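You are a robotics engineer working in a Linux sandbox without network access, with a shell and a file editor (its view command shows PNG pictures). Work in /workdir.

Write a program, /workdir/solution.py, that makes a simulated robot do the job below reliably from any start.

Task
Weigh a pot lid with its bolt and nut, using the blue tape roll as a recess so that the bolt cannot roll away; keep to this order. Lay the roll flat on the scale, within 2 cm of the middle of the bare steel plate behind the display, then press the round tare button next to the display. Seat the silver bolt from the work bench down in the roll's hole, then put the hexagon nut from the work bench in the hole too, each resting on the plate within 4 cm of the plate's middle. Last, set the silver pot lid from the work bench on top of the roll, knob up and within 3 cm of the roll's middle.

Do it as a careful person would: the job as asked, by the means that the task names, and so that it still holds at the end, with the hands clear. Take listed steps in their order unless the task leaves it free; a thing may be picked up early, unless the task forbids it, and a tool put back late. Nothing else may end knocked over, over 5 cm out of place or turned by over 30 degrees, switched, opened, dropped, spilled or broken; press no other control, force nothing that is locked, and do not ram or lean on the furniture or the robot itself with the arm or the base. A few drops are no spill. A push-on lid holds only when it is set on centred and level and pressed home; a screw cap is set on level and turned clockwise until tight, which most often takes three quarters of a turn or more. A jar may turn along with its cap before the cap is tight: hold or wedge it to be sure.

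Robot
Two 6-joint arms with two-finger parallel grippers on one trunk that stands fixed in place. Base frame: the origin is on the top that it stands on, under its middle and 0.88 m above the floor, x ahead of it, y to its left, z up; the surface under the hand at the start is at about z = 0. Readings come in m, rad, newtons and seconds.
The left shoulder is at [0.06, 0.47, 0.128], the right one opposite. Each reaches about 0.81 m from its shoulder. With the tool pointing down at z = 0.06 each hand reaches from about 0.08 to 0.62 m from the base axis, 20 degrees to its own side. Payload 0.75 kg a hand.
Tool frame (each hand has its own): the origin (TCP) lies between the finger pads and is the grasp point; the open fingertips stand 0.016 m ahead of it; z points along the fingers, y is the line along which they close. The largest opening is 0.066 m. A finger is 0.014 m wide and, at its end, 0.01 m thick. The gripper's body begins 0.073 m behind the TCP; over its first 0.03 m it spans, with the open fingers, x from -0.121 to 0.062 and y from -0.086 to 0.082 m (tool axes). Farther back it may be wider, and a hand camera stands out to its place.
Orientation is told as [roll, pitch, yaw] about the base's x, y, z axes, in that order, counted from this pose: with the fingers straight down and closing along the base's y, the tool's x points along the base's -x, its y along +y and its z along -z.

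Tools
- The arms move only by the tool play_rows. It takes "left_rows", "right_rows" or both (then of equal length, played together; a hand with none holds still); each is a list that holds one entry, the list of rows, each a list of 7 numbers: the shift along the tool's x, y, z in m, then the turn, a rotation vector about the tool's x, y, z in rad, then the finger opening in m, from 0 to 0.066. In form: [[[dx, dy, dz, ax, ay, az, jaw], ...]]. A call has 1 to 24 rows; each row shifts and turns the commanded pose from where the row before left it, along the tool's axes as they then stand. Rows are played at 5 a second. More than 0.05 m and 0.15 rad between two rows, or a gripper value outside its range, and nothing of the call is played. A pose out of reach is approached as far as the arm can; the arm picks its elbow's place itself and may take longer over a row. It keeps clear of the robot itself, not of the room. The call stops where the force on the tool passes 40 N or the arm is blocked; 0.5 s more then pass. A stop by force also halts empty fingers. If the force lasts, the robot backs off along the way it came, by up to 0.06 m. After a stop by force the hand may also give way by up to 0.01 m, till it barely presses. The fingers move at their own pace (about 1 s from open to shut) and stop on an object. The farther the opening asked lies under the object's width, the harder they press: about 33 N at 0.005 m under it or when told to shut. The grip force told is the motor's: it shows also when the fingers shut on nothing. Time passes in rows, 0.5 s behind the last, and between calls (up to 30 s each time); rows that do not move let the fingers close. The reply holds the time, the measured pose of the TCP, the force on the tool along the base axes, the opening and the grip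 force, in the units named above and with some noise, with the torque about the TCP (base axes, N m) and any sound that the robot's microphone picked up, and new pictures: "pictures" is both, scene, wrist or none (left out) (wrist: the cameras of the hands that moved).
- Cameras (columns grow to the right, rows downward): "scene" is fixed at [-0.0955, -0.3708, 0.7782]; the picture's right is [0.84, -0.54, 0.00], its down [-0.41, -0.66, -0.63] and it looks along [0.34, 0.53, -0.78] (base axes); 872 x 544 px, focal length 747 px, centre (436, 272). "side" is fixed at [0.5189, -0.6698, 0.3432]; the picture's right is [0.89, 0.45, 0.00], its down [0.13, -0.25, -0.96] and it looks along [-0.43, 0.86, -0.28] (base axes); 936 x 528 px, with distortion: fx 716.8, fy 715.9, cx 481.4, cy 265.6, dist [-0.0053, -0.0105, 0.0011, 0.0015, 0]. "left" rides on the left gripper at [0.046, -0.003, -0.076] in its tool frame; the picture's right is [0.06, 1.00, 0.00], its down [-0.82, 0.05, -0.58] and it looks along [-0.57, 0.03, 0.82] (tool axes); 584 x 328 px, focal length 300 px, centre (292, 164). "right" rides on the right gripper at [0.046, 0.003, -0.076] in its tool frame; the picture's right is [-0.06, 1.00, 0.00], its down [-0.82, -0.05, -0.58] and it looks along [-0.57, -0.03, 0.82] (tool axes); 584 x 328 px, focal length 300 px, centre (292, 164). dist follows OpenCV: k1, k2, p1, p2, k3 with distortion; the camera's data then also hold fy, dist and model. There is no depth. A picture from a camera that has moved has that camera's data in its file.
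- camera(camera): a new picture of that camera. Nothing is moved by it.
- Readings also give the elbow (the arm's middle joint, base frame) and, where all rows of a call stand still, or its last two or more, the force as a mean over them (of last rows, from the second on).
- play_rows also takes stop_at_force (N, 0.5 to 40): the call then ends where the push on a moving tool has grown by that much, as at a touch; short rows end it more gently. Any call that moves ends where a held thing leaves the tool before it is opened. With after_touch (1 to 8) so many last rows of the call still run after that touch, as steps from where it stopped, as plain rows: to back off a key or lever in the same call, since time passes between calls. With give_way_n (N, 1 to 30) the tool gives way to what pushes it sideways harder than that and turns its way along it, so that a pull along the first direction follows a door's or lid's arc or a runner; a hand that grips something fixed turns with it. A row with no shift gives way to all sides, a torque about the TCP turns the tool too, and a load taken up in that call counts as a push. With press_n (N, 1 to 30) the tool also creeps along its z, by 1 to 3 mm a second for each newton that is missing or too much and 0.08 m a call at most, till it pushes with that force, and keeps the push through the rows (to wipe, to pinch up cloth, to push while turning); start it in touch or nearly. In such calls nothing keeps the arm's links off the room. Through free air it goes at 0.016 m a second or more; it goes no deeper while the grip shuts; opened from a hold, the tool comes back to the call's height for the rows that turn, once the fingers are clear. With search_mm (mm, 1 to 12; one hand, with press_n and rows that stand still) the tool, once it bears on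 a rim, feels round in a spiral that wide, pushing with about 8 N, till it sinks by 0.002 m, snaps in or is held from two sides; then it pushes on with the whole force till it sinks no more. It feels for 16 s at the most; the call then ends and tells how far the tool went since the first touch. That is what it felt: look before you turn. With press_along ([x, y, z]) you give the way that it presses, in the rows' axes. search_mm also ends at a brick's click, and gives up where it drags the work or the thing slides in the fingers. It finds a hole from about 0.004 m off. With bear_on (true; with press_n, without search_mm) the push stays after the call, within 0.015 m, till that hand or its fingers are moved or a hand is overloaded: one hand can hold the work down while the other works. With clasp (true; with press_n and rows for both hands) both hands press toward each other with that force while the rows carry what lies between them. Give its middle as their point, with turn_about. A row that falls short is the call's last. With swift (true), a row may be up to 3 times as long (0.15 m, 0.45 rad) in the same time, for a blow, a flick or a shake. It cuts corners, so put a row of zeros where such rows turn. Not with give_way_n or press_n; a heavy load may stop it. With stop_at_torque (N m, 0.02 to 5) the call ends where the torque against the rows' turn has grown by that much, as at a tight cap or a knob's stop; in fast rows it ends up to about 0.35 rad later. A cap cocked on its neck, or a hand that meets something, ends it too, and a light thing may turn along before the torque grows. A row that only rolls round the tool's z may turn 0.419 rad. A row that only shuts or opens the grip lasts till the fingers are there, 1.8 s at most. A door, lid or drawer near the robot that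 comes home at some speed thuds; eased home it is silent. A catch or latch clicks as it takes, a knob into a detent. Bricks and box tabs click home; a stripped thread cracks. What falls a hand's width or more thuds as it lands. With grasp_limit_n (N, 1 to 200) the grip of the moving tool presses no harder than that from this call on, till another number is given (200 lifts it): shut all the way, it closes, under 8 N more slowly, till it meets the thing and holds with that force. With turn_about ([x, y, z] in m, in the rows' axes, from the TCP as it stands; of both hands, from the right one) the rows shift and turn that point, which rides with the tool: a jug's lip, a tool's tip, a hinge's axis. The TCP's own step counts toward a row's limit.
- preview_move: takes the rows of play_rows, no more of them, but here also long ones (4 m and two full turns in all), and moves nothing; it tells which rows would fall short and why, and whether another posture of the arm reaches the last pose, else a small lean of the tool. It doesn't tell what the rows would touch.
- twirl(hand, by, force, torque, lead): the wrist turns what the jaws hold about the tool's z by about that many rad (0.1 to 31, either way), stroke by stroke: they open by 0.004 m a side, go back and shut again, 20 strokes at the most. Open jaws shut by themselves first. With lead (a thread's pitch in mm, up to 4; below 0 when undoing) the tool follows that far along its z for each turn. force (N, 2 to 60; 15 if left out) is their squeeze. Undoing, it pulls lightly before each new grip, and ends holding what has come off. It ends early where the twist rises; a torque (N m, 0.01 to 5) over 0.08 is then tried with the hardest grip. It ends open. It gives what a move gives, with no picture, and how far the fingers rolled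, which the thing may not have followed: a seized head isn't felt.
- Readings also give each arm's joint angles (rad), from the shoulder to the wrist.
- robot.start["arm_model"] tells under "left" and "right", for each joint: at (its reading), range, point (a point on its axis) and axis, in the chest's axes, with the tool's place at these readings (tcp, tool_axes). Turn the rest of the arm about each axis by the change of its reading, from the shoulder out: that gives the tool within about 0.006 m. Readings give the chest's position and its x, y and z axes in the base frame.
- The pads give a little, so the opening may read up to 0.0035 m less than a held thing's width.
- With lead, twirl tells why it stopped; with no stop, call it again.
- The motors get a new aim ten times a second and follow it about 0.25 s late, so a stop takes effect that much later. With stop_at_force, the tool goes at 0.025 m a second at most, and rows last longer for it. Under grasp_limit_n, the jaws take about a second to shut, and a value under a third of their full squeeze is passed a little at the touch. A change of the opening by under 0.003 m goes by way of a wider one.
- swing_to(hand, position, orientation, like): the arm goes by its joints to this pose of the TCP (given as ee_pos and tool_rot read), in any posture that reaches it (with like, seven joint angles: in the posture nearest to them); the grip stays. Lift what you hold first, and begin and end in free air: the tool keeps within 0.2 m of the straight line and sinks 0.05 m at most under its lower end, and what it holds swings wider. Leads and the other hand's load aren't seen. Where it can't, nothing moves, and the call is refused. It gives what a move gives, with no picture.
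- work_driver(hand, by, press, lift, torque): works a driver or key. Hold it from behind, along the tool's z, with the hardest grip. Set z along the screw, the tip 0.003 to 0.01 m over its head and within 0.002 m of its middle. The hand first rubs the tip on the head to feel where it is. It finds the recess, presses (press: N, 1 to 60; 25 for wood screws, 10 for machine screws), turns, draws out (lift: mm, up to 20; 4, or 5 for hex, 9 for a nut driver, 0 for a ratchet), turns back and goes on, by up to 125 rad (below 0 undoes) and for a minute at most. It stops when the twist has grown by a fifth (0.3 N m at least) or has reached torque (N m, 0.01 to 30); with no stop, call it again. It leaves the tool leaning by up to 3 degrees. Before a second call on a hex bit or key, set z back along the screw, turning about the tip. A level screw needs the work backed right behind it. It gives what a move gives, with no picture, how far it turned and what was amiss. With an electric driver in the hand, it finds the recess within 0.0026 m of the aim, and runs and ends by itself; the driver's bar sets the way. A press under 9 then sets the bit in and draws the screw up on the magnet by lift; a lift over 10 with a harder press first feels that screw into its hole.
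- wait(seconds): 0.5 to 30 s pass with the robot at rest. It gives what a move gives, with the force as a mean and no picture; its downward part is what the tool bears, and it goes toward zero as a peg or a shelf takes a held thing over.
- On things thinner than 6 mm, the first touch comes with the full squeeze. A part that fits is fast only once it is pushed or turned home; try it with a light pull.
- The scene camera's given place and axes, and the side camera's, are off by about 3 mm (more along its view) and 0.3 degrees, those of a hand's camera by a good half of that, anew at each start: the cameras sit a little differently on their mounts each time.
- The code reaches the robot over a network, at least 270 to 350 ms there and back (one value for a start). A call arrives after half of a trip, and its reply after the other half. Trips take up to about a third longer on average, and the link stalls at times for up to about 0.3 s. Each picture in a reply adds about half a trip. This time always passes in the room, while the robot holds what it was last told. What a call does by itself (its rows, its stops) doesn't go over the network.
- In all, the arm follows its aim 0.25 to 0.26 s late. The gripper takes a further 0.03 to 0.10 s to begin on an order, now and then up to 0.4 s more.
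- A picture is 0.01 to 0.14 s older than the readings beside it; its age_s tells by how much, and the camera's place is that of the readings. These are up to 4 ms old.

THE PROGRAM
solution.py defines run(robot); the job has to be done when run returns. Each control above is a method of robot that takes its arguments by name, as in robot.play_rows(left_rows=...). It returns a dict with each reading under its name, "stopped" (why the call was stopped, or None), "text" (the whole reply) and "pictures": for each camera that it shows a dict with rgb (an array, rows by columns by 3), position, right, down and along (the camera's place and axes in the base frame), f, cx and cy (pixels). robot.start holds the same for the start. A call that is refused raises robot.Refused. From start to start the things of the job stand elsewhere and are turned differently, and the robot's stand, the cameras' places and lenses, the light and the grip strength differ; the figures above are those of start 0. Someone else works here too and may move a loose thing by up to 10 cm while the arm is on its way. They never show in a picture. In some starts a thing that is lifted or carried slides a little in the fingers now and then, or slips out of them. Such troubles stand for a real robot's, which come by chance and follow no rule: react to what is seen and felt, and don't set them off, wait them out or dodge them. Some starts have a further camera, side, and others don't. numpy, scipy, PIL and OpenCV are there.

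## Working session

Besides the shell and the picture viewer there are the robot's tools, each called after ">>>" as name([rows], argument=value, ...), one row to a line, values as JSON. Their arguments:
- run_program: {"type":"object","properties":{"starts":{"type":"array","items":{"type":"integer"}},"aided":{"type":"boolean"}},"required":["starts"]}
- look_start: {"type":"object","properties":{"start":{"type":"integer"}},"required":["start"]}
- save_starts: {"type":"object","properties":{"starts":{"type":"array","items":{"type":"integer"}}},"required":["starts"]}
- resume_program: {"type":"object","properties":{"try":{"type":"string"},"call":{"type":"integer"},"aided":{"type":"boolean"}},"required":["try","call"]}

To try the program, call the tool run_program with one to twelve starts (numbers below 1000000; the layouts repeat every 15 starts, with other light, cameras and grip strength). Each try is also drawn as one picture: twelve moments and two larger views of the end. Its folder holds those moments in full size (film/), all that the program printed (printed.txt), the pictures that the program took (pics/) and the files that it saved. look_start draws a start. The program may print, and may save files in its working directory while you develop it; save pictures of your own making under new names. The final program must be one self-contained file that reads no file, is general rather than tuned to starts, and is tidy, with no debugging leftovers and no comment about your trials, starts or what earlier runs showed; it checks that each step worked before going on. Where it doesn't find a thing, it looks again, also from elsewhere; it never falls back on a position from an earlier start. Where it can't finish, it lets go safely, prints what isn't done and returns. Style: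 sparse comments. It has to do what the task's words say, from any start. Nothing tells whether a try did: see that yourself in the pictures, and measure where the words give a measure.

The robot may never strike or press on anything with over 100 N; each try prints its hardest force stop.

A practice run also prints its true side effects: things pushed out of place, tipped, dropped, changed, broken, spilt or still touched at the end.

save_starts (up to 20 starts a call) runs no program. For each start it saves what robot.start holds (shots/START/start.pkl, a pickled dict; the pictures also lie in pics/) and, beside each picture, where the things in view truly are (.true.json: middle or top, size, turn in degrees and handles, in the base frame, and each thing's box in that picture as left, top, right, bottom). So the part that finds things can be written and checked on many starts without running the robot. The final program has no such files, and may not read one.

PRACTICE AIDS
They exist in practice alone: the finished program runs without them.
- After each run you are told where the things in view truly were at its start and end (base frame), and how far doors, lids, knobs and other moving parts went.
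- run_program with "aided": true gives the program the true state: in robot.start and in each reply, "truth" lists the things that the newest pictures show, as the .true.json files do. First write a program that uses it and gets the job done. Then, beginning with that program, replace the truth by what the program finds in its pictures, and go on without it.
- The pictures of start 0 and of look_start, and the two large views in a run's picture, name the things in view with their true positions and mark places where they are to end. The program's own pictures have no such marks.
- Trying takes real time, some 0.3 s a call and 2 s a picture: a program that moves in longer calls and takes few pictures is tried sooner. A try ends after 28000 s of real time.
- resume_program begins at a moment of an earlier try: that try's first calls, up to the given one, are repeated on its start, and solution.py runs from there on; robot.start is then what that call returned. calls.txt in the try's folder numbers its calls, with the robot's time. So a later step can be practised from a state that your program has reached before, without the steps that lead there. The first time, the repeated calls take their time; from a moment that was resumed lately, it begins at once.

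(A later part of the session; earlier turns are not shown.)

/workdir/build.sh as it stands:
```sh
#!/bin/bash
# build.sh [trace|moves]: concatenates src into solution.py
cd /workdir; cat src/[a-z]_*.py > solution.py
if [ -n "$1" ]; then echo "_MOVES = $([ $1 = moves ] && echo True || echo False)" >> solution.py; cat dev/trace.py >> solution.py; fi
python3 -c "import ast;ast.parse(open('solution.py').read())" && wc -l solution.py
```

>>> run_program(starts=[44,45,46,47,48,49,50,51], aided=true)

```text
start 44: the program ran to its end; ended at 575 s after 315 calls; force stops 0; side effects: none; picture: runs/017_start44/film.png
truly, at the start (base frame, m): masking tape middle [0.336, -0.199, 0.013], turned -172.0 degrees; kitchen scale pan top [0.323, -0.031, 0.018], turned -90.0 degrees; kitchen scale tare button middle [0.219, -0.086, 0.019], slid to -0.0 (shut 0.0, open 0.002); bolt middle [0.205, -0.23, 0.009], turned 49.0 degrees; nut middle [0.231, 0.217, 0.004], turned -2.0 degrees; metal lid middle [0.35, 0.17, 0.031], turned -90.0 degrees; kitchen scale middle [0.305, -0.031, 0.009], turned -90.0 degrees; sanding block middle [0.27, 0.32, 0.015], turned -10.0 degrees; copper drum middle [0.588, -0.189, 0.072], turned -70.0 degrees; hand brush middle [0.4, 0.42, 0.039], turned -87.0 degrees; copper drum middle [0.62, -0.508, 0.072], turned -20.0 degrees; polish tin middle [0.265, 0.47, 0.014], turned -80.0 degrees; copper drum middle [0.6, 0.44, 0.072], turned -90.0 degrees
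truly, at the end (base frame, m): masking tape middle [0.321, -0.032, 0.031], turned 164.0 degrees; kitchen scale pan top [0.323, -0.031, 0.018], turned -90.0 degrees; kitchen scale tare button middle [0.219, -0.086, 0.019], slid to -0.0 (shut 0.0, open 0.002); bolt middle [0.319, -0.024, 0.027], turned 27.0 degrees; nut middle [0.33, -0.048, 0.022], turned 0.0 degrees; metal lid middle [0.321, -0.033, 0.058], turned -90.0 degrees; polish tin middle [0.265, 0.47, 0.014], turned -80.0 degrees; sanding block middle [0.27, 0.32, 0.015], turned -10.0 degrees; hand brush middle [0.4, 0.42, 0.039], turned -87.0 degrees; degreaser bottle trigger middle [0.375, 0.659, 0.18], turned to -0.0 degrees (shut 0.0, open 20.0); degreaser bottle middle [0.385, 0.63, 0.112], turned -70.0 degrees; index card middle [0.25, 0.65, 0.001], turned -86.0 degrees; ink pad middle [0.143, 0.675, 0.008], turned 0.0 degrees; copper drum middle [0.6, 0.44, 0.072], turned -90.0 degrees; pot handle middle [0.046, 0.703, 0.008], turned -81.0 degrees; copper drum middle [0.62, -0.508, 0.072], turned -20.0 degrees
truly, parts that move: kitchen scale tare button slides from 0 (shut) to 2 (open) mm: -0 at the start, -0 to 2 on the way, -0 at the end; degreaser bottle trigger turns from 0 (shut) to 20 (open) degrees: -0 at the start, -0 to -0 on the way, -0 at the end
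CAMERAS scene right left side
DROP roll at 121 mm
roll: dropped on purpose
roll: it slipped out of the fingers
DROP roll at 25 mm
roll: dropped on purpose
roll: it is no longer there
DROP lid at 178 mm
lid: dropped on purpose
DROP lid at 104 mm
lid: dropped on purpose
DROP lid at 47 mm
lid: dropped on purpose
Done.
END calls 315 time 575 real 934

start 45: the program ran to its end; ended at 570 s after 309 calls; force stops 0; side effects: none; picture: runs/017_start45/film.png
truly, at the start (base frame, m): masking tape middle [0.34, -0.16, 0.013], turned -90.0 degrees; kitchen scale pan top [0.323, 0.019, 0.018], turned -90.0 degrees; kitchen scale tare button middle [0.219, -0.036, 0.019], slid to -0.0 (shut 0.0, open 0.002); bolt middle [0.228, -0.146, 0.009], turned 22.0 degrees; nut middle [0.237, 0.224, 0.004], turned 120.0 degrees; metal lid middle [0.35, 0.22, 0.031], turned -90.0 degrees; kitchen scale middle [0.305, 0.019, 0.009], turned -90.0 degrees; copper drum middle [0.588, -0.139, 0.072], turned -70.0 degrees; sanding block middle [0.27, 0.37, 0.015], turned -10.0 degrees; hand brush middle [0.4, 0.47, 0.039], turned -87.0 degrees; copper drum middle [0.62, -0.458, 0.072], turned -20.0 degrees
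truly, at the end (base frame, m): masking tape middle [0.32, 0.019, 0.031], turned -40.0 degrees; kitchen scale pan top [0.323, 0.019, 0.018], turned -90.0 degrees; kitchen scale tare button middle [0.219, -0.036, 0.019], slid to -0.0 (shut 0.0, open 0.002); bolt middle [0.319, 0.024, 0.027], turned 28.0 degrees; nut middle [0.332, 0.015, 0.022], turned 61.0 degrees; metal lid middle [0.321, 0.019, 0.058], turned -89.0 degrees; sanding block middle [0.27, 0.37, 0.015], turned -10.0 degrees; polish tin middle [0.265, 0.52, 0.014], turned -80.0 degrees; hand brush middle [0.4, 0.47, 0.039], turned -87.0 degrees; copper drum middle [0.62, -0.458, 0.072], turned -20.0 degrees
truly, parts that move: kitchen scale tare button slides from 0 (shut) to 2 (open) mm: -0 at the start, -0 to 2 on the way, -0 at the end
CAMERAS scene right left
DROP roll at 109 mm
roll: dropped on purpose
roll: it is no longer there
DROP roll at 73 mm
roll: dropped on purpose
DROP roll at 38 mm
roll: dropped on purpose
DROP lid at 165 mm
lid: dropped on purpose
DROP lid at 91 mm
lid: dropped on purpose
DROP lid at 27 mm
lid: dropped on purpose
Done.
END calls 309 time 570 real 905

start 46: the program ran to its end; ended at 510 s after 271 calls; force stops 0; side effects: none; picture: runs/017_start46/film.png
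truly, at the start (base frame, m): masking tape middle [0.332, -0.29, 0.013], turned -119.0 degrees; kitchen scale pan top [0.323, -0.081, 0.018], turned -90.0 degrees; kitchen scale tare button middle [0.219, -0.136, 0.019], slid to -0.0 (shut 0.0, open 0.002); bolt middle [0.182, -0.258, 0.009], turned 148.0 degrees; nut middle [0.208, 0.027, 0.004], turned 74.0 degrees; metal lid middle [0.35, 0.12, 0.031], turned -90.0 degrees; degreaser bottle trigger middle [0.375, 0.609, 0.18], turned to -0.0 degrees (shut 0.0, open 20.0); degreaser bottle middle [0.385, 0.58, 0.112], turned -70.0 degrees; hand brush middle [0.4, 0.37, 0.039], turned -87.0 degrees; copper drum middle [0.6, 0.39, 0.072], turned -90.0 degrees; polish tin middle [0.265, 0.42, 0.014], turned -80.0 degrees; copper drum middle [0.588, -0.239, 0.072], turned -70.0 degrees; index card middle [0.25, 0.6, 0.001], turned -86.0 degrees; copper drum middle [0.62, -0.558, 0.072], turned -20.0 degrees; sanding block middle [0.27, 0.27, 0.015], turned -10.0 degrees; small copper drum middle [0.61, 0.69, 0.06], turned -50.0 degrees
truly, at the end (base frame, m): masking tape middle [0.318, -0.079, 0.031], turned -120.0 degrees; kitchen scale pan top [0.323, -0.081, 0.018], turned -90.0 degrees; kitchen scale tare button middle [0.219, -0.136, 0.019], slid to -0.0 (shut 0.0, open 0.002); bolt middle [0.313, -0.071, 0.027], turned -156.0 degrees; nut middle [0.321, -0.093, 0.022], turned 45.0 degrees; metal lid middle [0.318, -0.079, 0.058], turned -129.0 degrees; degreaser bottle trigger middle [0.375, 0.609, 0.18], turned to -0.0 degrees (shut 0.0, open 20.0); polish tin middle [0.265, 0.42, 0.014], turned -80.0 degrees; degreaser bottle middle [0.385, 0.58, 0.112], turned -70.0 degrees; hand brush middle [0.4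, 0.37, 0.039], turned -87.0 degrees; sanding block middle [0.27, 0.27, 0.015], turned -10.0 degrees; index card middle [0.25, 0.6, 0.001], turned -86.0 degrees; ink pad middle [0.143, 0.625, 0.008], turned 0.0 degrees; pot handle middle [0.046, 0.653, 0.008], turned -81.0 degrees; copper drum middle [0.6, 0.39, 0.072], turned -90.0 degrees; pot handle middle [-0.018, 0.649, 0.008], turned -90.0 degrees
truly, parts that move: kitchen scale tare button slides from 0 (shut) to 2 (open) mm: -0 at the start, -0 to 2 on the way, -0 at the end; degreaser bottle trigger turns from 0 (shut) to 20 (open) degrees: -0 at the start, -0 to -0 on the way, -0 at the end
CAMERAS scene right left
DROP roll at 106 mm
roll: dropped on purpose
DROP roll at 76 mm
roll: dropped on purpose
DROP roll at 16 mm
roll: dropped on purpose
DROP lid at 187 mm
lid: dropped on purpose
DROP lid at 125 mm
lid: dropped on purpose
DROP lid at 30 mm
lid: dropped on purpose
Done.
END calls 271 time 510 real 788

start 47: the program ran to its end; ended at 555 s after 300 calls; force stops 0; side effects: none; picture: runs/017_start47/film.png
truly, at the start (base frame, m): masking tape middle [0.311, -0.214, 0.013], turned -94.0 degrees; kitchen scale pan top [0.323, -0.031, 0.018], turned -90.0 degrees; kitchen scale tare button middle [0.219, -0.086, 0.019], slid to -0.0 (shut 0.0, open 0.002); bolt middle [0.191, -0.207, 0.009], turned -44.0 degrees; nut middle [0.24, 0.094, 0.004], turned 171.0 degrees; metal lid middle [0.35, 0.17, 0.031], turned -90.0 degrees; kitchen scale middle [0.305, -0.031, 0.009], turned -90.0 degrees; copper drum middle [0.588, -0.189, 0.072], turned -70.0 degrees; sanding block middle [0.27, 0.32, 0.015], turned -10.0 degrees; hand brush middle [0.4, 0.42, 0.039],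 turned -87.0 degrees; copper drum middle [0.62, -0.508, 0.072], turned -20.0 degrees; polish tin middle [0.265, 0.47, 0.014], turned -80.0 degrees; copper drum middle [0.6, 0.44, 0.072], turned -90.0 degrees
truly, at the end (base frame, m): masking tape middle [0.322, -0.027, 0.031], turned -89.0 degrees; kitchen scale pan top [0.323, -0.031, 0.018], turned -90.0 degrees; kitchen scale tare button middle [0.219, -0.086, 0.019], slid to -0.0 (shut 0.0, open 0.002); bolt middle [0.317, -0.023, 0.027], turned -154.0 degrees; nut middle [0.33, -0.046, 0.022], turned -180.0 degrees; metal lid middle [0.322, -0.028, 0.058], turned -160.0 degrees; polish tin middle [0.265, 0.47, 0.014], turned -80.0 degrees; hand brush middle [0.4, 0.42, 0.039], turned -87.0 degrees; sanding block middle [0.27, 0.32, 0.015], turned -10.0 degrees; degreaser bottle middle [0.385, 0.63, 0.112], turned -70.0 degrees; index card middle [0.25, 0.65, 0.001], turned -86.0 degrees; copper drum middle [0.6, 0.44, 0.072], turned -90.0 degrees; copper drum middle [0.62, -0.508, 0.072], turned -20.0 degrees
truly, parts that move: kitchen scale tare button slides from 0 (shut) to 2 (open) mm: -0 at the start, -0 to 2 on the way, -0 at the end
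CAMERAS scene right left
DROP roll at 138 mm
roll: dropped on purpose
DROP roll at 55 mm
roll: dropped on purpose
DROP roll at 41 mm
roll: dropped on purpose
DROP lid at 163 mm
lid: dropped on purpose
DROP lid at 119 mm
lid: dropped on purpose
DROP lid at 29 mm
lid: dropped on purpose
Done.
END calls 300 time 555 real 911

start 48: the program ran to its end; ended at 573 s after 308 calls; force stops 0; side effects: none; picture: runs/017_start48/film.png
truly, at the start (base frame, m): masking tape middle [0.322, -0.234, 0.013], turned 8.0 degrees; kitchen scale pan top [0.323, -0.031, 0.018], turned -90.0 degrees; kitchen scale tare button middle [0.219, -0.086, 0.019], slid to -0.0 (shut 0.0, open 0.002); bolt middle [0.193, -0.177, 0.009], turned -90.0 degrees; nut middle [0.219, 0.165, 0.004], turned -26.0 degrees; metal lid middle [0.35, 0.17, 0.031], turned -90.0 degrees; kitchen scale middle [0.305, -0.031, 0.009], turned -90.0 degrees; sanding block middle [0.27, 0.32, 0.015], turned -10.0 degrees; copper drum middle [0.588, -0.189, 0.072], turned -70.0 degrees; hand brush middle [0.4, 0.42, 0.039], turned -87.0 degrees; copper drum middle [0.62, -0.508, 0.072], turned -20.0 degrees; polish tin middle [0.265, 0.47, 0.014], turned -80.0 degrees
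truly, at the end (base frame, m): masking tape middle [0.321, -0.03, 0.031], turned 0.0 degrees; kitchen scale pan top [0.323, -0.031, 0.018], turned -90.0 degrees; kitchen scale tare button middle [0.219, -0.086, 0.019], slid to -0.0 (shut 0.0, open 0.002); bolt middle [0.316, -0.022, 0.027], turned -154.0 degrees; nut middle [0.324, -0.046, 0.022], turned -75.0 degrees; metal lid middle [0.322, -0.032, 0.058], turned 171.0 degrees; polish tin middle [0.265, 0.47, 0.014], turned -80.0 degrees; sanding block middle [0.27, 0.32, 0.015], turned -10.0 degrees; hand brush middle [0.4, 0.42, 0.039], turned -87.0 degrees; degreaser bottle trigger middle [0.375, 0.659, 0.18], turned to -0.0 degrees (shut 0.0, open 20.0); degreaser bottle middle [0.385, 0.63, 0.112], turned -70.0 degrees; index card middle [0.25, 0.65, 0.001], turned -86.0 degrees; ink pad middle [0.143, 0.675, 0.008], turned 0.0 degrees; copper drum middle [0.6, 0.44, 0.072], turned -90.0 degrees; pot handle middle [0.046, 0.703, 0.008], turned -81.0 degrees; copper drum middle [0.62, -0.508, 0.072], turned -20.0 degrees
truly, parts that move: kitchen scale tare button slides from 0 (shut) to 2 (open) mm: -0 at the start, -0 to 2 on the way, -0 at the end; degreaser bottle trigger turns from 0 (shut) to 20 (open) degrees: -0 at the start, -0 to -0 on the way, -0 at the end
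CAMERAS scene right left side
DROP roll at 145 mm
roll: dropped on purpose
DROP roll at 82 mm
roll: dropped on purpose
DROP roll at 40 mm
roll: dropped on purpose
DROP lid at 162 mm
lid: dropped on purpose
DROP lid at 87 mm
lid: dropped on purpose
DROP lid at 55 mm
lid: dropped on purpose
Done.
END calls 308 time 573 real 909

start 49: the program ran to its end; ended at 585 s after 310 calls; force stops 0; side effects: none; picture: runs/017_start49/film.png
truly, at the start (base frame, m): masking tape middle [0.324, -0.296, 0.013], turned -59.0 degrees; kitchen scale pan top [0.323, -0.081, 0.018], turned -90.0 degrees; kitchen scale tare button middle [0.219, -0.136, 0.019], slid to -0.0 (shut 0.0, open 0.002); bolt middle [0.192, -0.23, 0.009], turned 3.0 degrees; nut middle [0.232, 0.14, 0.004], turned 150.0 degrees; metal lid middle [0.35, 0.12, 0.031], turned -90.0 degrees; kitchen scale middle [0.305, -0.081, 0.009], turned -90.0 degrees; copper drum middle [0.588, -0.239, 0.072], turned -70.0 degrees; sanding block middle [0.27, 0.27, 0.015], turned -10.0 degrees; hand brush middle [0.4, 0.37, 0.039], turned -87.0 degrees; copper drum middle [0.62, -0.558, 0.072], turned -20.0 degrees; polish tin middle [0.265, 0.42, 0.014], turned -80.0 degrees; copper drum middle [0.6, 0.39, 0.072], turned -90.0 degrees
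truly, at the end (base frame, m): masking tape middle [0.32, -0.077, 0.031], turned -60.0 degrees; kitchen scale pan top [0.323, -0.081, 0.018], turned -90.0 degrees; kitchen scale tare button middle [0.219, -0.136, 0.019], slid to -0.0 (shut 0.0, open 0.002); bolt middle [0.319, -0.073, 0.027], turned 24.0 degrees; nut middle [0.329, -0.09, 0.022], turned 121.0 degrees; metal lid middle [0.32, -0.079, 0.058], turned -133.0 degrees; degreaser bottle trigger middle [0.375, 0.609, 0.18], turned to -0.0 degrees (shut 0.0, open 20.0); polish tin middle [0.265, 0.42, 0.014], turned -80.0 degrees; degreaser bottle middle [0.385, 0.58, 0.112], turned -70.0 degrees; hand brush middle [0.4, 0.37, 0.039], turned -87.0 degrees; sanding block middle [0.27, 0.27, 0.015], turned -10.0 degrees; index card middle [0.25, 0.6, 0.001], turned -86.0 degrees; ink pad middle [0.143, 0.625, 0.008], turned 0.0 degrees; copper drum middle [0.6, 0.39, 0.072], turned -90.0 degrees; pot handle middle [-0.018, 0.649, 0.008], turned -90.0 degrees; steel parts dish middle [0.235, 0.76, 0.021], turned -90.0 degrees
truly, parts that move: kitchen scale tare button slides from 0 (shut) to 2 (open) mm: -0 at the start, -0 to 2 on the way, -0 at the end; degreaser bottle trigger turns from 0 (shut) to 20 (open) degrees: -0 at the start, -0 to -0 on the way, -0 at the end
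CAMERAS scene right left side
DROP roll at 155 mm
roll: dropped on purpose
DROP roll at 75 mm
roll: dropped on purpose
DROP roll at 44 mm
roll: dropped on purpose
DROP lid at 170 mm
lid: dropped on purpose
DROP lid at 81 mm
lid: dropped on purpose
DROP lid at 28 mm
lid: dropped on purpose
Done.
END calls 310 time 584 real 928

start 50: the program ran to its end; ended at 594 s after 308 calls; force stops 0; side effects: none; picture: runs/017_start50/film.png
truly, at the start (base frame, m): masking tape middle [0.325, -0.226, 0.013], turned -66.0 degrees; kitchen scale pan top [0.323, -0.031, 0.018], turned -90.0 degrees; kitchen scale tare button middle [0.219, -0.086, 0.019], slid to -0.0 (shut 0.0, open 0.002); bolt middle [0.197, -0.218, 0.009], turned -149.0 degrees; nut middle [0.207, 0.079, 0.004], turned -6.0 degrees; metal lid middle [0.38, 0.164, 0.031], turned -91.0 degrees; kitchen scale middle [0.305, -0.031, 0.009], turned -90.0 degrees; sanding block middle [0.27, 0.32, 0.015], turned -10.0 degrees; copper drum middle [0.588, -0.189, 0.072], turned -70.0 degrees; hand brush middle [0.4, 0.42, 0.039], turned -87.0 degrees; copper drum middle [0.62, -0.508, 0.072], turned -20.0 degrees
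truly, at the end (base frame, m): masking tape middle [0.324, -0.03, 0.031], turned -60.0 degrees; kitchen scale pan top [0.323, -0.031, 0.018], turned -90.0 degrees; kitchen scale tare button middle [0.219, -0.086, 0.019], slid to -0.0 (shut 0.0, open 0.002); bolt middle [0.316, -0.022, 0.027], turned -153.0 degrees; nut middle [0.329, -0.048, 0.022], turned -15.0 degrees; metal lid middle [0.324, -0.032, 0.058], turned 20.0 degrees; polish tin middle [0.265, 0.47, 0.014], turned -80.0 degrees; sanding block middle [0.27, 0.32, 0.015], turned -10.0 degrees; hand brush middle [0.4, 0.42, 0.039], turned -87.0 degrees; degreaser bottle trigger middle [0.375, 0.659, 0.18], turned to -0.0 degrees (shut 0.0, open 20.0); degreaser bottle middle [0.385, 0.63, 0.112], turned -70.0 degrees; index card middle [0.25, 0.65, 0.001], turned -86.0 degrees; copper drum middle [0.6, 0.44, 0.072], turned -90.0 degrees; copper drum middle [0.62, -0.508, 0.072], turned -20.0 degrees
truly, parts that move: kitchen scale tare button slides from 0 (shut) to 2 (open) mm: -0 at the start, -0 to 2 on the way, -0 at the end; degreaser bottle trigger turns from 0 (shut) to 20 (open) degrees: -0 at the start, -0 to -0 on the way, -0 at the end
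CAMERAS scene right left
roll: it is no longer there
DROP roll at 124 mm
roll: dropped on purpose
DROP roll at 65 mm
roll: dropped on purpose
DROP roll at 25 mm
roll: dropped on purpose
DROP lid at 177 mm
lid: dropped on purpose
DROP lid at 83 mm
lid: dropped on purpose
DROP lid at 53 mm
lid: dropped on purpose
Done.
END calls 308 time 593 real 962

start 51: the program ran to its end; ended at 641 s after 332 calls; force stops 0; side effects: none; picture: runs/017_start51/film.png
truly, at the start (base frame, m): masking tape middle [0.33, -0.269, 0.013], turned 7.0 degrees; kitchen scale pan top [0.323, -0.081, 0.018], turned -90.0 degrees; kitchen scale tare button middle [0.219, -0.136, 0.019], slid to -0.0 (shut 0.0, open 0.002); bolt middle [0.198, -0.281, 0.009], turned 109.0 degrees; nut middle [0.215, 0.056, 0.004], turned 32.0 degrees; metal lid middle [0.372, 0.115, 0.031], turned -1.0 degrees; kitchen scale middle [0.305, -0.081, 0.009], turned -90.0 degrees; sanding block middle [0.27, 0.27, 0.015], turned -10.0 degrees; copper drum middle [0.588, -0.239, 0.072], turned -70.0 degrees; hand brush middle [0.4, 0.37, 0.039], turned -87.0 degrees; copper drum middle [0.62, -0.558, 0.072], turned -20.0 degrees
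truly, at the end (base frame, m): masking tape middle [0.321, -0.078, 0.031], turned -35.0 degrees; kitchen scale pan top [0.323, -0.081, 0.018], turned -90.0 degrees; kitchen scale tare button middle [0.219, -0.136, 0.019], slid to -0.0 (shut 0.0, open 0.002); bolt middle [0.319, -0.07, 0.027], turned 25.0 degrees; metal lid middle [0.322, -0.08, 0.058], turned 104.0 degrees; degreaser bottle trigger middle [0.375, 0.609, 0.18], turned to -0.0 degrees (shut 0.0, open 20.0); polish tin middle [0.265, 0.42, 0.014], turned -80.0 degrees; degreaser bottle middle [0.385, 0.58, 0.112], turned -70.0 degrees; hand brush middle [0.4, 0.37, 0.039], turned -87.0 degrees; sanding block middle [0.27, 0.27, 0.015], turned -10.0 degrees; index card middle [0.25, 0.6, 0.001], turned -86.0 degrees; ink pad middle [0.143, 0.625, 0.008], turned 0.0 degrees; pot handle middle [0.046, 0.653, 0.008], turned -81.0 degrees; copper drum middle [0.6, 0.39, 0.072], turned -90.0 degrees; pot handle middle [-0.018, 0.649, 0.008], turned -90.0 degrees; steel parts dish middle [0.235, 0.76, 0.021], turned -90.0 degrees
truly, parts that move: kitchen scale tare button slides from 0 (shut) to 2 (open) mm: -0 at the start, -0 to 2 on the way, -0 at the end; degreaser bottle trigger turns from 0 (shut) to 20 (open) degrees: -0 at the start, -0 to -0 on the way, -0 at the end
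CAMERAS scene right left side
DROP roll at 137 mm
roll: dropped on purpose
DROP roll at 99 mm
roll: dropped on purpose
roll: it slipped out of the fingers
DROP lid at 168 mm
lid: dropped on purpose
lid: it slipped out of the fingers
DROP lid at 38 mm
lid: dropped on purpose
Done.
END calls 332 time 641 real 1014
```

```bash
cd /workdir; grep -h "nut" runs/017_start51/trace.txt | cut -c1-160 | tail -12; for r in runs/017_*; do echo $r swings $(grep -c " swing " $r/trace.txt) slides $(grep -c " slide " $r/trace.txt) restores $(grep -c " restore " $r/trace.txt) sounds $(grep -c SOUND $r/trace.txt); done; grep -h SOUND runs/017*/trace.txt | cut -c1-200 | sed 's/SOUND [0-9]*//' | sort | uniq -c; grep -h -A3 " slide " runs/017*/trace.txt | grep spot | cut -c1-150
```

```text
   SLIDE 158 nut [ 2.2  2.8 14.4  0. ] [ 0.9  0.5 17.7  0. ] o15.5
171 spot V31 nut -> M0([332.2 -93.6 17.8 y59 t0] m0.68 l0.70) true [331.1 -93.3 18.0 y61 t0] t0
171 in_place nut -> True true [331.1 -93.3 18.0 y61 t0] t0
194 follow V35 nut -> [331.5 -93.2 18.4 y59 t0] M0([331.5 -93.2 18.4 y59 t0] m0.68 l0.82) true [331.1 -93.3 18.0 y61 t0] t0
217 follow V40 nut -> [330.8 -92.8 18.7 y59 t0] M0([330.8 -92.8 18.7 y59 t0] m0.74 l0.85) true [331.1 -93.3 18.0 y61 t0] t0
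270 follow V46 nut -> None M0([324.9 -94.8 19.1 y59 t0] m0.10 l0.70) true [331.1 -93.3 18.0 y61 t0] t0
272 follow V47 nut -> None M0([330.8 -89.2 18.2 y58 t0] m0.19 l0.70) true [331.1 -93.3 18.0 y61 t0] t0
274 follow V48 nut -> None M0([329.2 -96.5 19.1 y59 t0] m0.08 l0.70) true [331.1 -93.3 18.0 y61 t0] t0
281 follow V52 nut -> None M0([330.3 -93.9 18.3 y59 t0] m0.40 l0.70) true [331.1 -93.3 18.0 y61 t0] t0
306 follow V55 nut -> [330.3 -92.7 19.2 y59 t0] M0([330.3 -92.7 19.2 y59 t0] m0.75 l0.84) true [331.1 -93.3 18.0 y61 t0] t0
308 follow V56 nut -> [330.6 -91.6 19.9 y61 t0] M0([330.6 -91.6 19.9 y61 t0] m0.74 l0.80) true [331.1 -93.3 18.0 y61 t0] t0
331 follow V58 nut -> None M0([333.0 -93.0 20.0 y61 t0] m0.21 l0.70) true [331.1 -93.3 18.0 y61 t0] t0
runs/017_start44 swings 7 slides 1 restores 0 sounds 1
runs/017_start45 swings 6 slides 0 restores 0 sounds 1
runs/017_start46 swings 6 slides 1 restores 0 sounds 1
runs/017_start47 swings 6 slides 0 restores 0 sounds 1
runs/017_start48 swings 6 slides 0 restores 0 sounds 1
runs/017_start49 swings 8 slides 0 restores 0 sounds 1
runs/017_start50 swings 6 slides 1 restores 0 sounds 1
runs/017_start51 swings 9 slides 1 restores 0 sounds 1
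      8     heard: click
105 spot V23 roll -> M0([318.9 -37.6 18.0 y-0 t0] m0.94 l1.00) true [318.8 -37.7 18.5 y164 t0] t0
98 spot V18 roll -> M0([319.7 -82.6 17.5 y0 t0] m0.96 l1.00) true [319.1 -83.2 18.5 y-120 t0] t0
105 spot V20 roll -> M0([323.5 -32.0 17.4 y-0 t0] m0.91 l1.00) true [323.1 -32.7 18.5 y-60 t0] t0
100 spot V21 roll -> M0([324.1 -81.7 18.2 y0 t0] m0.96 l1.00) true [323.1 -81.3 18.5 y-35 t0] t0
```

```bash
cd /workdir && grep -B1 " swing " runs/017_start4[49]/trace.txt | cut -c1-190 | sed 's/runs.017_//' | head -70
```

```text
start44/trace.txt-CAMERAS scene right left side
start44/trace.txt:1   swing [ 0.286 -0.614  1.942  0.     1.815  0.285] -> None at [223.6 -421.0 277.3 y0 lean1] o66.1
start44/trace.txt:2   swing [ 0.286 -0.614  1.942  0.     1.815  0.285] -> None at [223.1 421.5 278.0 y0 lean1] o65.9
--
start44/trace.txt-   cal True [19, 5, -5, -41, -12, -24, 2, -1, 0, 2, 2, 0, -3, -5, 1] off [-2.2 -5.7  0. ]
start44/trace.txt:14   swing [ 0.234 -0.611  1.942  0.041  1.824  0.276] -> None at [223.0 421.1 277.9 y-0 lean1] o65.9
start44/trace.txt-   cal True [-6, -8, 3, 13, 10, -55, 1, 0, -1, -1, 0, 0, 0, -5, -1] off [-2.2 -5.7  0. ]
start44/trace.txt:24   swing [ 0.318 -0.601  1.936 -0.012  1.803  0.366] -> None at [224.1 -421.5 277.1 y0 lean1] o66.1
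--
start44/trace.txt-146 in_place bolt -> True true [316.8 -29.7 18.5 y27 t0] t0
start44/trace.txt:148   swing [ 0.318 -0.601  1.936 -0.012  1.803  0.366] -> None at [223.7 -421.7 277.4 y0 lean1] o65.9
--
start44/trace.txt-   STOP 259 stopped in row 1 (left hand): the held thing left the tool; the commanded pose is now the measured one
start44/trace.txt:262   swing [ 0.92   0.31   1.311  0.226  1.274 -0.638] -> None at [323.4 40.9 186.6 y-90 lean18] o19.9
--
start44/trace.txt-Done.
start44/trace.txt:315   swing [ 0.234 -0.611  1.942  0.041  1.824  0.276] -> None at [223.2 420.8 278.0 y-1 lean0] o65.4
--
start49/trace.txt-CAMERAS scene right left side
start49/trace.txt:1   swing [ 0.286 -0.614  1.942  0.     1.815  0.285] -> None at [224.0 -420.8 277.9 y0 lean1] o66.1
start49/trace.txt:2   swing [ 0.286 -0.614  1.942  0.     1.815  0.285] -> None at [222.2 422.7 278.1 y-0 lean1] o65.9
--
start49/trace.txt-   cal True [-10, -2, 12, 47, -26, 29, 0, 1, 1, 1, 0, 0, 2, 2, -1] off [ 0.3 -2.9  0. ]
start49/trace.txt:14   swing [ 0.31  -0.619  1.933 -0.047  1.844  0.271] -> None at [223.1 421.1 278.7 y-0 lean0] o65.9
start49/trace.txt-   cal True [11, -3, -3, -18, -32, -9, 0, 1, 0, -1, 1, 0, -4, 0, -3] off [ 0.3 -2.9  0. ]
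start49/trace.txt:24   swing [ 0.272 -0.594  1.935  0.018  1.839  0.287] -> None at [223.8 -422.0 277.7 y0 lean1] o66.1
--
start49/trace.txt-151 in_place bolt -> True true [319.3 -75.9 18.5 y24 t0] t0
start49/trace.txt:153   swing [ 0.272 -0.594  1.935  0.018  1.839  0.287] -> None at [223.4 -420.8 277.2 y1 lean1] o65.8
--
start49/trace.txt-178 place  -> None
start49/trace.txt:180   swing [ 0.31  -0.619  1.933 -0.047  1.844  0.271] -> None at [223.1 421.6 278.7 y-1 lean1] o24.5
--
start49/trace.txt-182 in_place nut -> True true [329.3 -92.9 18.0 y121 t0] t0
start49/trace.txt:184   swing [ 0.272 -0.594  1.935  0.018  1.839  0.287] -> None at [223.5 -421.4 277.6 y1 lean1] o65.8
--
start49/trace.txt-Done.
start49/trace.txt:310   swing [ 0.31  -0.619  1.933 -0.047  1.844  0.271] -> None at [223.8 422.1 278.8 y-1 lean0] o65.8
```

```bash
cd /workdir && ./build.sh trace && cat >> solution.py <<'EOF'
_NOSIDE=0.5
_DROPS={'bolt':[(.045,.075),(.02,.055),(.0,.05)],'nut':[(.035,.065),(.01,.055),(0,.03)]}
EOF
```

```text
1436 solution.py
```

>>> run_program(starts=[52,53,54,55,56,57,58,59], aided=true)

```text
start 52: the program ran to its end; ended at 473 s after 202 calls; force stops 0; side effects: none; picture: runs/018_start52/film.png
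truly, at the start (base frame, m): masking tape middle [0.34, -0.21, 0.013], turned -90.0 degrees; kitchen scale pan top [0.323, -0.031, 0.018], turned -90.0 degrees; kitchen scale tare button middle [0.219, -0.086, 0.019], slid to -0.0 (shut 0.0, open 0.002); bolt middle [0.231, -0.164, 0.009], turned -71.0 degrees; nut middle [0.211, 0.169, 0.004], turned -101.0 degrees; metal lid middle [0.35, 0.17, 0.031], turned -90.0 degrees; kitchen scale middle [0.305, -0.031, 0.009], turned -90.0 degrees; sanding block middle [0.27, 0.32, 0.015], turned -10.0 degrees; copper drum middle [0.588, -0.189, 0.072], turned -70.0 degrees; hand brush middle [0.4, 0.42, 0.039], turned -87.0 degrees
truly, at the end (base frame, m): masking tape middle [0.323, -0.028, 0.031], turned -73.0 degrees; kitchen scale pan top [0.323, -0.031, 0.018], turned -90.0 degrees; kitchen scale tare button middle [0.219, -0.086, 0.019], slid to -0.0 (shut 0.0, open 0.002); bolt middle [0.278, -0.127, 0.008], turned 171.0 degrees; nut middle [0.211, 0.169, 0.004], turned -101.0 degrees; metal lid middle [0.35, 0.17, 0.031], turned -90.0 degrees; polish tin middle [0.265, 0.47, 0.014], turned -80.0 degrees; sanding block middle [0.27, 0.32, 0.015], turned -10.0 degrees; hand brush middle [0.4, 0.42, 0.039], turned -87.0 degrees; degreaser bottle middle [0.385, 0.63, 0.112], turned -70.0 degrees; index card middle [0.25, 0.65, 0.001], turned -86.0 degrees; ink pad middle [0.143, 0.675, 0.008], turned 0.0 degrees; copper drum middle [0.6, 0.44, 0.072], turned -90.0 degrees; pot handle middle [0.046, 0.703, 0.008], turned -81.0 degrees; copper drum middle [0.62, -0.508, 0.072], turned -20.0 degrees
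truly, parts that move: kitchen scale tare button slides from 0 (shut) to 2 (open) mm: -0 at the start, -0 to 2 on the way, -0 at the end
CAMERAS scene right left
roll: it is no longer there
bolt: it slipped out of the fingers
bolt: the fingers met something
bolt: the fingers met something
bolt: the fingers met something
bolt: the fingers met something
bolt: the fingers met something
bolt: the fingers met something
bolt: the fingers met something
bolt: the fingers met something
bolt: the fingers met something
bolt: the fingers met something
Stopped: the bolt could not be put in its place. Not done: bolt in the roll, nut in the roll, lid on the roll.
END calls 202 time 472 real 809

start 53: the program ran to its end; ended at 529 s after 239 calls; force stops 0; side effects: none; picture: runs/018_start53/film.png
truly, at the start (base frame, m): masking tape middle [0.325, -0.176, 0.013], turned 85.0 degrees; kitchen scale pan top [0.323, 0.019, 0.018], turned -90.0 degrees; kitchen scale tare button middle [0.219, -0.036, 0.019], slid to -0.0 (shut 0.0, open 0.002); bolt middle [0.199, -0.139, 0.009], turned 7.0 degrees; nut middle [0.197, 0.189, 0.004], turned 179.0 degrees; metal lid middle [0.35, 0.22, 0.031], turned -90.0 degrees; kitchen scale middle [0.305, 0.019, 0.009], turned -90.0 degrees; sanding block middle [0.27, 0.37, 0.015], turned -10.0 degrees; copper drum middle [0.588, -0.139, 0.072], turned -70.0 degrees; hand brush middle [0.4, 0.47, 0.039], turned -87.0 degrees; polish tin middle [0.265, 0.52, 0.014], turned -80.0 degrees
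truly, at the end (base frame, m): masking tape middle [0.323, 0.023, 0.031], turned 105.0 degrees; kitchen scale pan top [0.323, 0.019, 0.018], turned -90.0 degrees; kitchen scale tare button middle [0.219, -0.037, 0.019], slid to -0.0 (shut 0.0, open 0.002); bolt middle [0.323, 0.014, 0.024], turned -38.0 degrees; nut middle [0.325, 0.05, 0.026], turned 45.0 degrees; metal lid middle [0.324, 0.024, 0.058], turned -91.0 degrees; sanding block middle [0.27, 0.37, 0.015], turned -10.0 degrees; hand brush middle [0.4, 0.47, 0.039], turned -87.0 degrees; polish tin middle [0.265, 0.52, 0.014], turned -80.0 degrees; degreaser bottle trigger middle [0.375, 0.709, 0.18], turned to -0.0 degrees (shut 0.0, open 20.0); degreaser bottle middle [0.385, 0.68, 0.112], turned -70.0 degrees; index card middle [0.25, 0.7, 0.001], turned -86.0 degrees; ink pad middle [0.143, 0.725, 0.008], turned 0.0 degrees; copper drum middle [0.6, 0.49, 0.072], turned -90.0 degrees; copper drum middle [0.62, -0.458, 0.072], turned -20.0 degrees
truly, parts that move: kitchen scale tare button slides from 0 (shut) to 2 (open) mm: -0 at the start, -0 to 2 on the way, -0 at the end; degreaser bottle trigger turns from 0 (shut) to 20 (open) degrees: -0 at the start, -0 to -0 on the way, -0 at the end
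CAMERAS scene right left side
DROP bolt at 67 mm
bolt: dropped on purpose
bolt: it is no longer there
bolt: it is no longer there
DROP bolt at 34 mm
bolt: dropped on purpose
DROP nut at 49 mm
nut: dropped on purpose
DROP nut at 20 mm
nut: dropped on purpose
Done.
END calls 239 time 529 real 930

start 54: the program ran to its end; ended at 644 s after 293 calls; force stops 0; side effects: none; picture: runs/018_start54/film.png
truly, at the start (base frame, m): masking tape middle [0.339, -0.249, 0.013], turned -163.0 degrees; kitchen scale pan top [0.323, -0.031, 0.018], turned -90.0 degrees; kitchen scale tare button middle [0.219, -0.086, 0.019], slid to -0.0 (shut 0.0, open 0.002); bolt middle [0.197, -0.246, 0.009], turned 164.0 degrees; nut middle [0.235, 0.084, 0.004], turned 128.0 degrees; metal lid middle [0.35, 0.17, 0.031], turned -90.0 degrees; kitchen scale middle [0.305, -0.031, 0.009], turned -90.0 degrees; copper drum middle [0.588, -0.189, 0.072], turned -70.0 degrees; sanding block middle [0.27, 0.32, 0.015], turned -10.0 degrees; copper drum middle [0.62, -0.508, 0.072], turned -20.0 degrees; hand brush middle [0.4, 0.42, 0.039], turned -87.0 degrees
truly, at the end (base frame, m): masking tape middle [0.321, -0.031, 0.031], turned -161.0 degrees; kitchen scale pan top [0.323, -0.031, 0.018], turned -90.0 degrees; kitchen scale tare button middle [0.219, -0.086, 0.019], slid to -0.0 (shut 0.0, open 0.002); bolt middle [0.317, -0.022, 0.024], turned 31.0 degrees; nut middle [0.31, -0.008, 0.022], turned -140.0 degrees; metal lid middle [0.321, -0.031, 0.058], turned -90.0 degrees; polish tin middle [0.265, 0.47, 0.014], turned -80.0 degrees; hand brush middle [0.4, 0.42, 0.039], turned -87.0 degrees; sanding block middle [0.27, 0.32, 0.015],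 turned -10.0 degrees; degreaser bottle middle [0.385, 0.63, 0.112], turned -70.0 degrees; index card middle [0.25, 0.65, 0.001], turned -86.0 degrees; ink pad middle [0.143, 0.675, 0.008], turned 0.0 degrees; copper drum middle [0.6, 0.44, 0.072], turned -90.0 degrees; pot handle middle [0.046, 0.703, 0.008], turned -81.0 degrees; copper drum middle [0.62, -0.508, 0.072], turned -20.0 degrees
truly, parts that move: kitchen scale tare button slides from 0 (shut) to 2 (open) mm: -0 at the start, -0 to 2 on the way, -0 at the end
CAMERAS scene right left
DROP bolt at 51 mm
bolt: dropped on purpose
DROP bolt at 32 mm
bolt: dropped on purpose
DROP bolt at 23 mm
bolt: dropped on purpose
DROP nut at 53 mm
nut: dropped on purpose
Done.
END calls 293 time 644 real 1055

start 55: the program ran to its end; ended at 615 s after 282 calls; force stops 0; side effects: none; picture: runs/018_start55/film.png
truly, at the start (base frame, m): masking tape middle [0.329, -0.281, 0.013], turned -35.0 degrees; kitchen scale pan top [0.323, -0.081, 0.018], turned -90.0 degrees; kitchen scale tare button middle [0.219, -0.136, 0.019], slid to -0.0 (shut 0.0, open 0.002); bolt middle [0.195, -0.213, 0.009], turned -157.0 degrees; nut middle [0.238, 0.069, 0.004], turned -44.0 degrees; metal lid middle [0.35, 0.12, 0.031], turned -90.0 degrees; kitchen scale middle [0.305, -0.081, 0.009], turned -90.0 degrees; sanding block middle [0.27, 0.27, 0.015], turned -10.0 degrees; hand brush middle [0.4, 0.37, 0.039], turned -87.0 degrees; copper drum middle [0.588, -0.239, 0.072], turned -70.0 degrees; polish tin middle [0.265, 0.42, 0.014], turned -80.0 degrees; copper drum middle [0.6, 0.39, 0.072], turned -90.0 degrees
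truly, at the end (base frame, m): masking tape middle [0.323, -0.078, 0.031], turned -32.0 degrees; kitchen scale pan top [0.323, -0.081, 0.018], turned -90.0 degrees; kitchen scale tare button middle [0.219, -0.136, 0.019], slid to -0.0 (shut 0.0, open 0.002); bolt middle [0.331, -0.075, 0.027], turned 44.0 degrees; nut middle [0.305, -0.064, 0.022], turned -98.0 degrees; metal lid middle [0.323, -0.079, 0.058], turned -75.0 degrees; polish tin middle [0.265, 0.42, 0.014], turned -80.0 degrees; degreaser bottle middle [0.385, 0.58, 0.112], turned -70.0 degrees; hand brush middle [0.4, 0.37, 0.039], turned -87.0 degrees; sanding block middle [0.27, 0.27, 0.015], turned -10.0 degrees; index card middle [0.25, 0.6, 0.001], turned -86.0 degrees; ink pad middle [0.143, 0.625, 0.008], turned 0.0 degrees; copper drum middle [0.6, 0.39, 0.072], turned -90.0 degrees; rubber stamp middle [0.385, 0.73, 0.039], turned -90.0 degrees; steel parts dish middle [0.235, 0.76, 0.021], turned -90.0 degrees; kitchen scale middle [0.305, -0.081, 0.009], turned -90.0 degrees
truly, parts that move: kitchen scale tare button slides from 0 (shut) to 2 (open) mm: -0 at the start, -0 to 2 on the way, -0 at the end
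CAMERAS scene right left
DROP bolt at 58 mm
bolt: dropped on purpose
DROP bolt at 36 mm
bolt: dropped on purpose
DROP nut at 57 mm
nut: dropped on purpose
DROP nut at 47 mm
nut: dropped on purpose
DROP nut at 19 mm
nut: dropped on purpose
Done.
END calls 282 time 614 real 1051

start 56: the program ran to its end; ended at 694 s after 333 calls; force stops 0; side effects: none; picture: runs/018_start56/film.png
truly, at the start (base frame, m): masking tape middle [0.327, -0.199, 0.013], turned 63.0 degrees; kitchen scale pan top [0.323, 0.019, 0.018], turned -90.0 degrees; kitchen scale tare button middle [0.219, -0.036, 0.019], slid to -0.0 (shut 0.0, open 0.002); bolt middle [0.206, -0.183, 0.009], turned -109.0 degrees; nut middle [0.239, 0.273, 0.004], turned 150.0 degrees; metal lid middle [0.356, 0.211, 0.031], turned 2.0 degrees; kitchen scale middle [0.305, 0.019, 0.009], turned -90.0 degrees; copper drum middle [0.588, -0.139, 0.072], turned -70.0 degrees; sanding block middle [0.27, 0.37, 0.015], turned -10.0 degrees; hand brush middle [0.4, 0.47, 0.039], turned -87.0 degrees; polish tin middle [0.265, 0.52, 0.014], turned -80.0 degrees
truly, at the end (base frame, m): masking tape middle [0.321, 0.015, 0.031], turned 76.0 degrees; kitchen scale pan top [0.323, 0.019, 0.018], turned -90.0 degrees; kitchen scale tare button middle [0.219, -0.036, 0.019], slid to -0.0 (shut 0.0, open 0.002); bolt middle [0.316, 0.022, 0.027], turned -151.0 degrees; nut middle [0.313, 0.04, 0.026], turned 163.0 degrees; metal lid middle [0.323, 0.012, 0.058], turned 7.0 degrees; sanding block middle [0.27, 0.37, 0.015], turned -10.0 degrees; polish tin middle [0.265, 0.52, 0.014], turned -80.0 degrees; hand brush middle [0.4, 0.47, 0.039], turned -87.0 degrees; degreaser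 bottle middle [0.385, 0.68, 0.112], turned -70.0 degrees; index card middle [0.25, 0.7, 0.001], turned -86.0 degrees; ink pad middle [0.143, 0.725, 0.008], turned 0.0 degrees; copper drum middle [0.6, 0.49, 0.072], turned -90.0 degrees; copper drum middle [0.62, -0.458, 0.072], turned -20.0 degrees
truly, parts that move: kitchen scale tare button slides from 0 (shut) to 2 (open) mm: -0 at the start, -0 to 1.4 on the way, -0 at the end
CAMERAS scene right left
DROP bolt at 64 mm
bolt: dropped on purpose
DROP bolt at 26 mm
bolt: dropped on purpose
DROP bolt at 26 mm
bolt: dropped on purpose
DROP nut at 48 mm
nut: dropped on purpose
lid: it slipped out of the fingers
Done.
END calls 333 time 694 real 1134

start 57: the program ran to its end; ended at 651 s after 304 calls; force stops 0; side effects: none; picture: runs/018_start57/film.png
truly, at the start (base frame, m): masking tape middle [0.321, -0.25, 0.013], turned -160.0 degrees; kitchen scale pan top [0.323, -0.081, 0.018], turned -90.0 degrees; kitchen scale tare button middle [0.219, -0.136, 0.019], slid to -0.0 (shut 0.0, open 0.002); bolt middle [0.206, -0.27, 0.009], turned 114.0 degrees; nut middle [0.188, 0.028, 0.004], turned 175.0 degrees; metal lid middle [0.35, 0.12, 0.031], turned -90.0 degrees; degreaser bottle trigger middle [0.375, 0.609, 0.18], turned to -0.0 degrees (shut 0.0, open 20.0); degreaser bottle middle [0.385, 0.58, 0.112], turned -70.0 degrees; hand brush middle [0.4, 0.37, 0.039], turned -87.0 degrees; polish tin middle [0.265, 0.42, 0.014], turned -80.0 degrees; copper drum middle [0.6, 0.39, 0.072], turned -90.0 degrees; sanding block middle [0.27, 0.27, 0.015], turned -10.0 degrees; rubber stamp middle [0.385, 0.73, 0.039], turned -90.0 degrees; small copper drum middle [0.61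, 0.69, 0.06], turned -50.0 degrees; copper drum middle [0.588, -0.239, 0.072], turned -70.0 degrees; kitchen scale middle [0.305, -0.081, 0.009], turned -90.0 degrees
truly, at the end (base frame, m): masking tape middle [0.321, -0.083, 0.031], turned -143.0 degrees; kitchen scale pan top [0.323, -0.081, 0.018], turned -90.0 degrees; kitchen scale tare button middle [0.219, -0.136, 0.019], slid to -0.0 (shut 0.0, open 0.002); bolt middle [0.315, -0.078, 0.027], turned -152.0 degrees; nut middle [0.309, -0.067, 0.026], turned 14.0 degrees; metal lid middle [0.321, -0.082, 0.058], turned -75.0 degrees; degreaser bottle trigger middle [0.375, 0.609, 0.18], turned to -0.0 degrees (shut 0.0, open 20.0); polish tin middle [0.265, 0.42, 0.014], turned -80.0 degrees; hand brush middle [0.4, 0.37, 0.039], turned -87.0 degrees; degreaser bottle middle [0.385, 0.58, 0.112], turned -70.0 degrees; sanding block middle [0.27, 0.27, 0.015], turned -10.0 degrees; copper drum middle [0.6, 0.39, 0.072], turned -90.0 degrees; kitchen scale middle [0.305, -0.081, 0.009], turned -90.0 degrees; copper drum middle [0.588, -0.239, 0.072], turned -70.0 degrees
truly, parts that move: kitchen scale tare button slides from 0 (shut) to 2 (open) mm: -0 at the start, -0 to 2 on the way, -0 at the end; degreaser bottle trigger turns from 0 (shut) to 20 (open) degrees: -0 at the start, -0 to -0 on the way, -0 at the end
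CAMERAS scene right left side
roll: the grasp missed
DROP bolt at 61 mm
bolt: dropped on purpose
DROP bolt at 29 mm
bolt: dropped on purpose
bolt: it slipped out of the fingers
DROP nut at 63 mm
nut: dropped on purpose
DROP nut at 40 mm
nut: dropped on purpose
Done.
END calls 304 time 651 real 1057

start 58: the program ran to its end; ended at 735 s after 321 calls; force stops 0; side effects: none; picture: runs/018_start58/film.png
truly, at the start (base frame, m): masking tape middle [0.331, -0.214, 0.013], turned -164.0 degrees; kitchen scale pan top [0.323, -0.031, 0.018], turned -90.0 degrees; kitchen scale tare button middle [0.219, -0.086, 0.019], slid to -0.0 (shut 0.0, open 0.002); bolt middle [0.213, -0.194, 0.009], turned 90.0 degrees; nut middle [0.237, 0.181, 0.004], turned 119.0 degrees; metal lid middle [0.35, 0.17, 0.031], turned -90.0 degrees; kitchen scale middle [0.305, -0.031, 0.009], turned -90.0 degrees; copper drum middle [0.588, -0.189, 0.072], turned -70.0 degrees; sanding block middle [0.27, 0.32, 0.015], turned -10.0 degrees; hand brush middle [0.4, 0.42, 0.039], turned -87.0 degrees
truly, at the end (base frame, m): masking tape middle [0.321, -0.031, 0.031], turned -165.0 degrees; kitchen scale pan top [0.323, -0.031, 0.018], turned -90.0 degrees; kitchen scale tare button middle [0.219, -0.086, 0.019], slid to -0.0 (shut 0.0, open 0.002); bolt middle [0.33, -0.038, 0.023], turned 22.0 degrees; nut middle [0.321, -0.014, 0.026], turned 81.0 degrees; metal lid middle [0.322, -0.031, 0.058], turned -91.0 degrees; polish tin middle [0.265, 0.47, 0.014], turned -80.0 degrees; sanding block middle [0.27, 0.32, 0.015], turned -10.0 degrees; hand brush middle [0.4, 0.42, 0.039], turned -87.0 degrees; degreaser bottle middle [0.385, 0.63, 0.112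], turned -70.0 degrees; index card middle [0.25, 0.65, 0.001], turned -86.0 degrees; ink pad middle [0.143, 0.675, 0.008], turned 0.0 degrees; copper drum middle [0.6, 0.44, 0.072], turned -90.0 degrees; copper drum middle [0.62, -0.508, 0.072], turned -20.0 degrees
truly, parts that move: kitchen scale tare button slides from 0 (shut) to 2 (open) mm: -0 at the start, -0 to 2 on the way, -0 at the end; degreaser bottle trigger turns from 0 (shut) to 20 (open) degrees: -0 at the start, -0 to -0 on the way, -0 at the end
CAMERAS scene right left
bolt: the grasp missed
DROP bolt at 54 mm
bolt: dropped on purpose
DROP bolt at 21 mm
bolt: dropped on purpose
DROP bolt at 40 mm
bolt: dropped on purpose
DROP nut at 55 mm
nut: dropped on purpose
DROP nut at 14 mm
nut: dropped on purpose
Done.
END calls 321 time 735 real 1275

start 59: the program ran to its end; ended at 766 s after 332 calls; force stops 0; side effects: none; picture: runs/018_start59/film.png
truly, at the start (base frame, m): masking tape middle [0.336, -0.199, 0.013], turned -172.0 degrees; kitchen scale pan top [0.323, -0.031, 0.018], turned -90.0 degrees; kitchen scale tare button middle [0.219, -0.086, 0.019], slid to -0.0 (shut 0.0, open 0.002); bolt middle [0.205, -0.23, 0.009], turned 49.0 degrees; nut middle [0.231, 0.217, 0.004], turned -2.0 degrees; metal lid middle [0.35, 0.17, 0.031], turned -90.0 degrees; kitchen scale middle [0.305, -0.031, 0.009], turned -90.0 degrees; copper drum middle [0.588, -0.189, 0.072], turned -70.0 degrees; sanding block middle [0.27, 0.32, 0.015], turned -10.0 degrees; hand brush middle [0.4, 0.42, 0.039], turned -87.0 degrees
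truly, at the end (base frame, m): masking tape middle [0.322, -0.028, 0.031], turned -149.0 degrees; kitchen scale pan top [0.323, -0.031, 0.018], turned -90.0 degrees; kitchen scale tare button middle [0.219, -0.086, 0.019], slid to -0.0 (shut 0.0, open 0.002); bolt middle [0.321, -0.02, 0.027], turned 27.0 degrees; nut middle [0.313, 0.005, 0.026], turned 16.0 degrees; metal lid middle [0.35, 0.17, 0.031], turned -90.0 degrees; polish tin middle [0.265, 0.47, 0.014], turned -80.0 degrees; sanding block middle [0.27, 0.32, 0.015], turned -10.0 degrees; hand brush middle [0.4, 0.42, 0.039], turned -87.0 degrees; degreaser bottle trigger middle [0.375, 0.659, 0.18], turned to -0.0 degrees (shut 0.0, open 20.0); degreaser bottle middle [0.385, 0.63, 0.112], turned -70.0 degrees; index card middle [0.25, 0.65, 0.001], turned -86.0 degrees; ink pad middle [0.143, 0.675, 0.008], turned 0.0 degrees; copper drum middle [0.6, 0.44, 0.072], turned -90.0 degrees; pot handle middle [0.046, 0.703, 0.008], turned -81.0 degrees; copper drum middle [0.62, -0.508, 0.072], turned -20.0 degrees
truly, parts that move: kitchen scale tare button slides from 0 (shut) to 2 (open) mm: -0 at the start, -0 to 2 on the way, -0 at the end; degreaser bottle trigger turns from 0 (shut) to 20 (open) degrees: -0 at the start, -0 to -0 on the way, -0 at the end
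CAMERAS scene right left
roll: it is no longer there
DROP bolt at 68 mm
bolt: dropped on purpose
DROP bolt at 39 mm
bolt: dropped on purpose
DROP bolt at 38 mm
bolt: dropped on purpose
bolt: it is no longer there
DROP nut at 47 mm
nut: dropped on purpose
Stopped: the nut was not found. Not done: nut in the roll, lid on the roll.
END calls 332 time 765 real 1282
```

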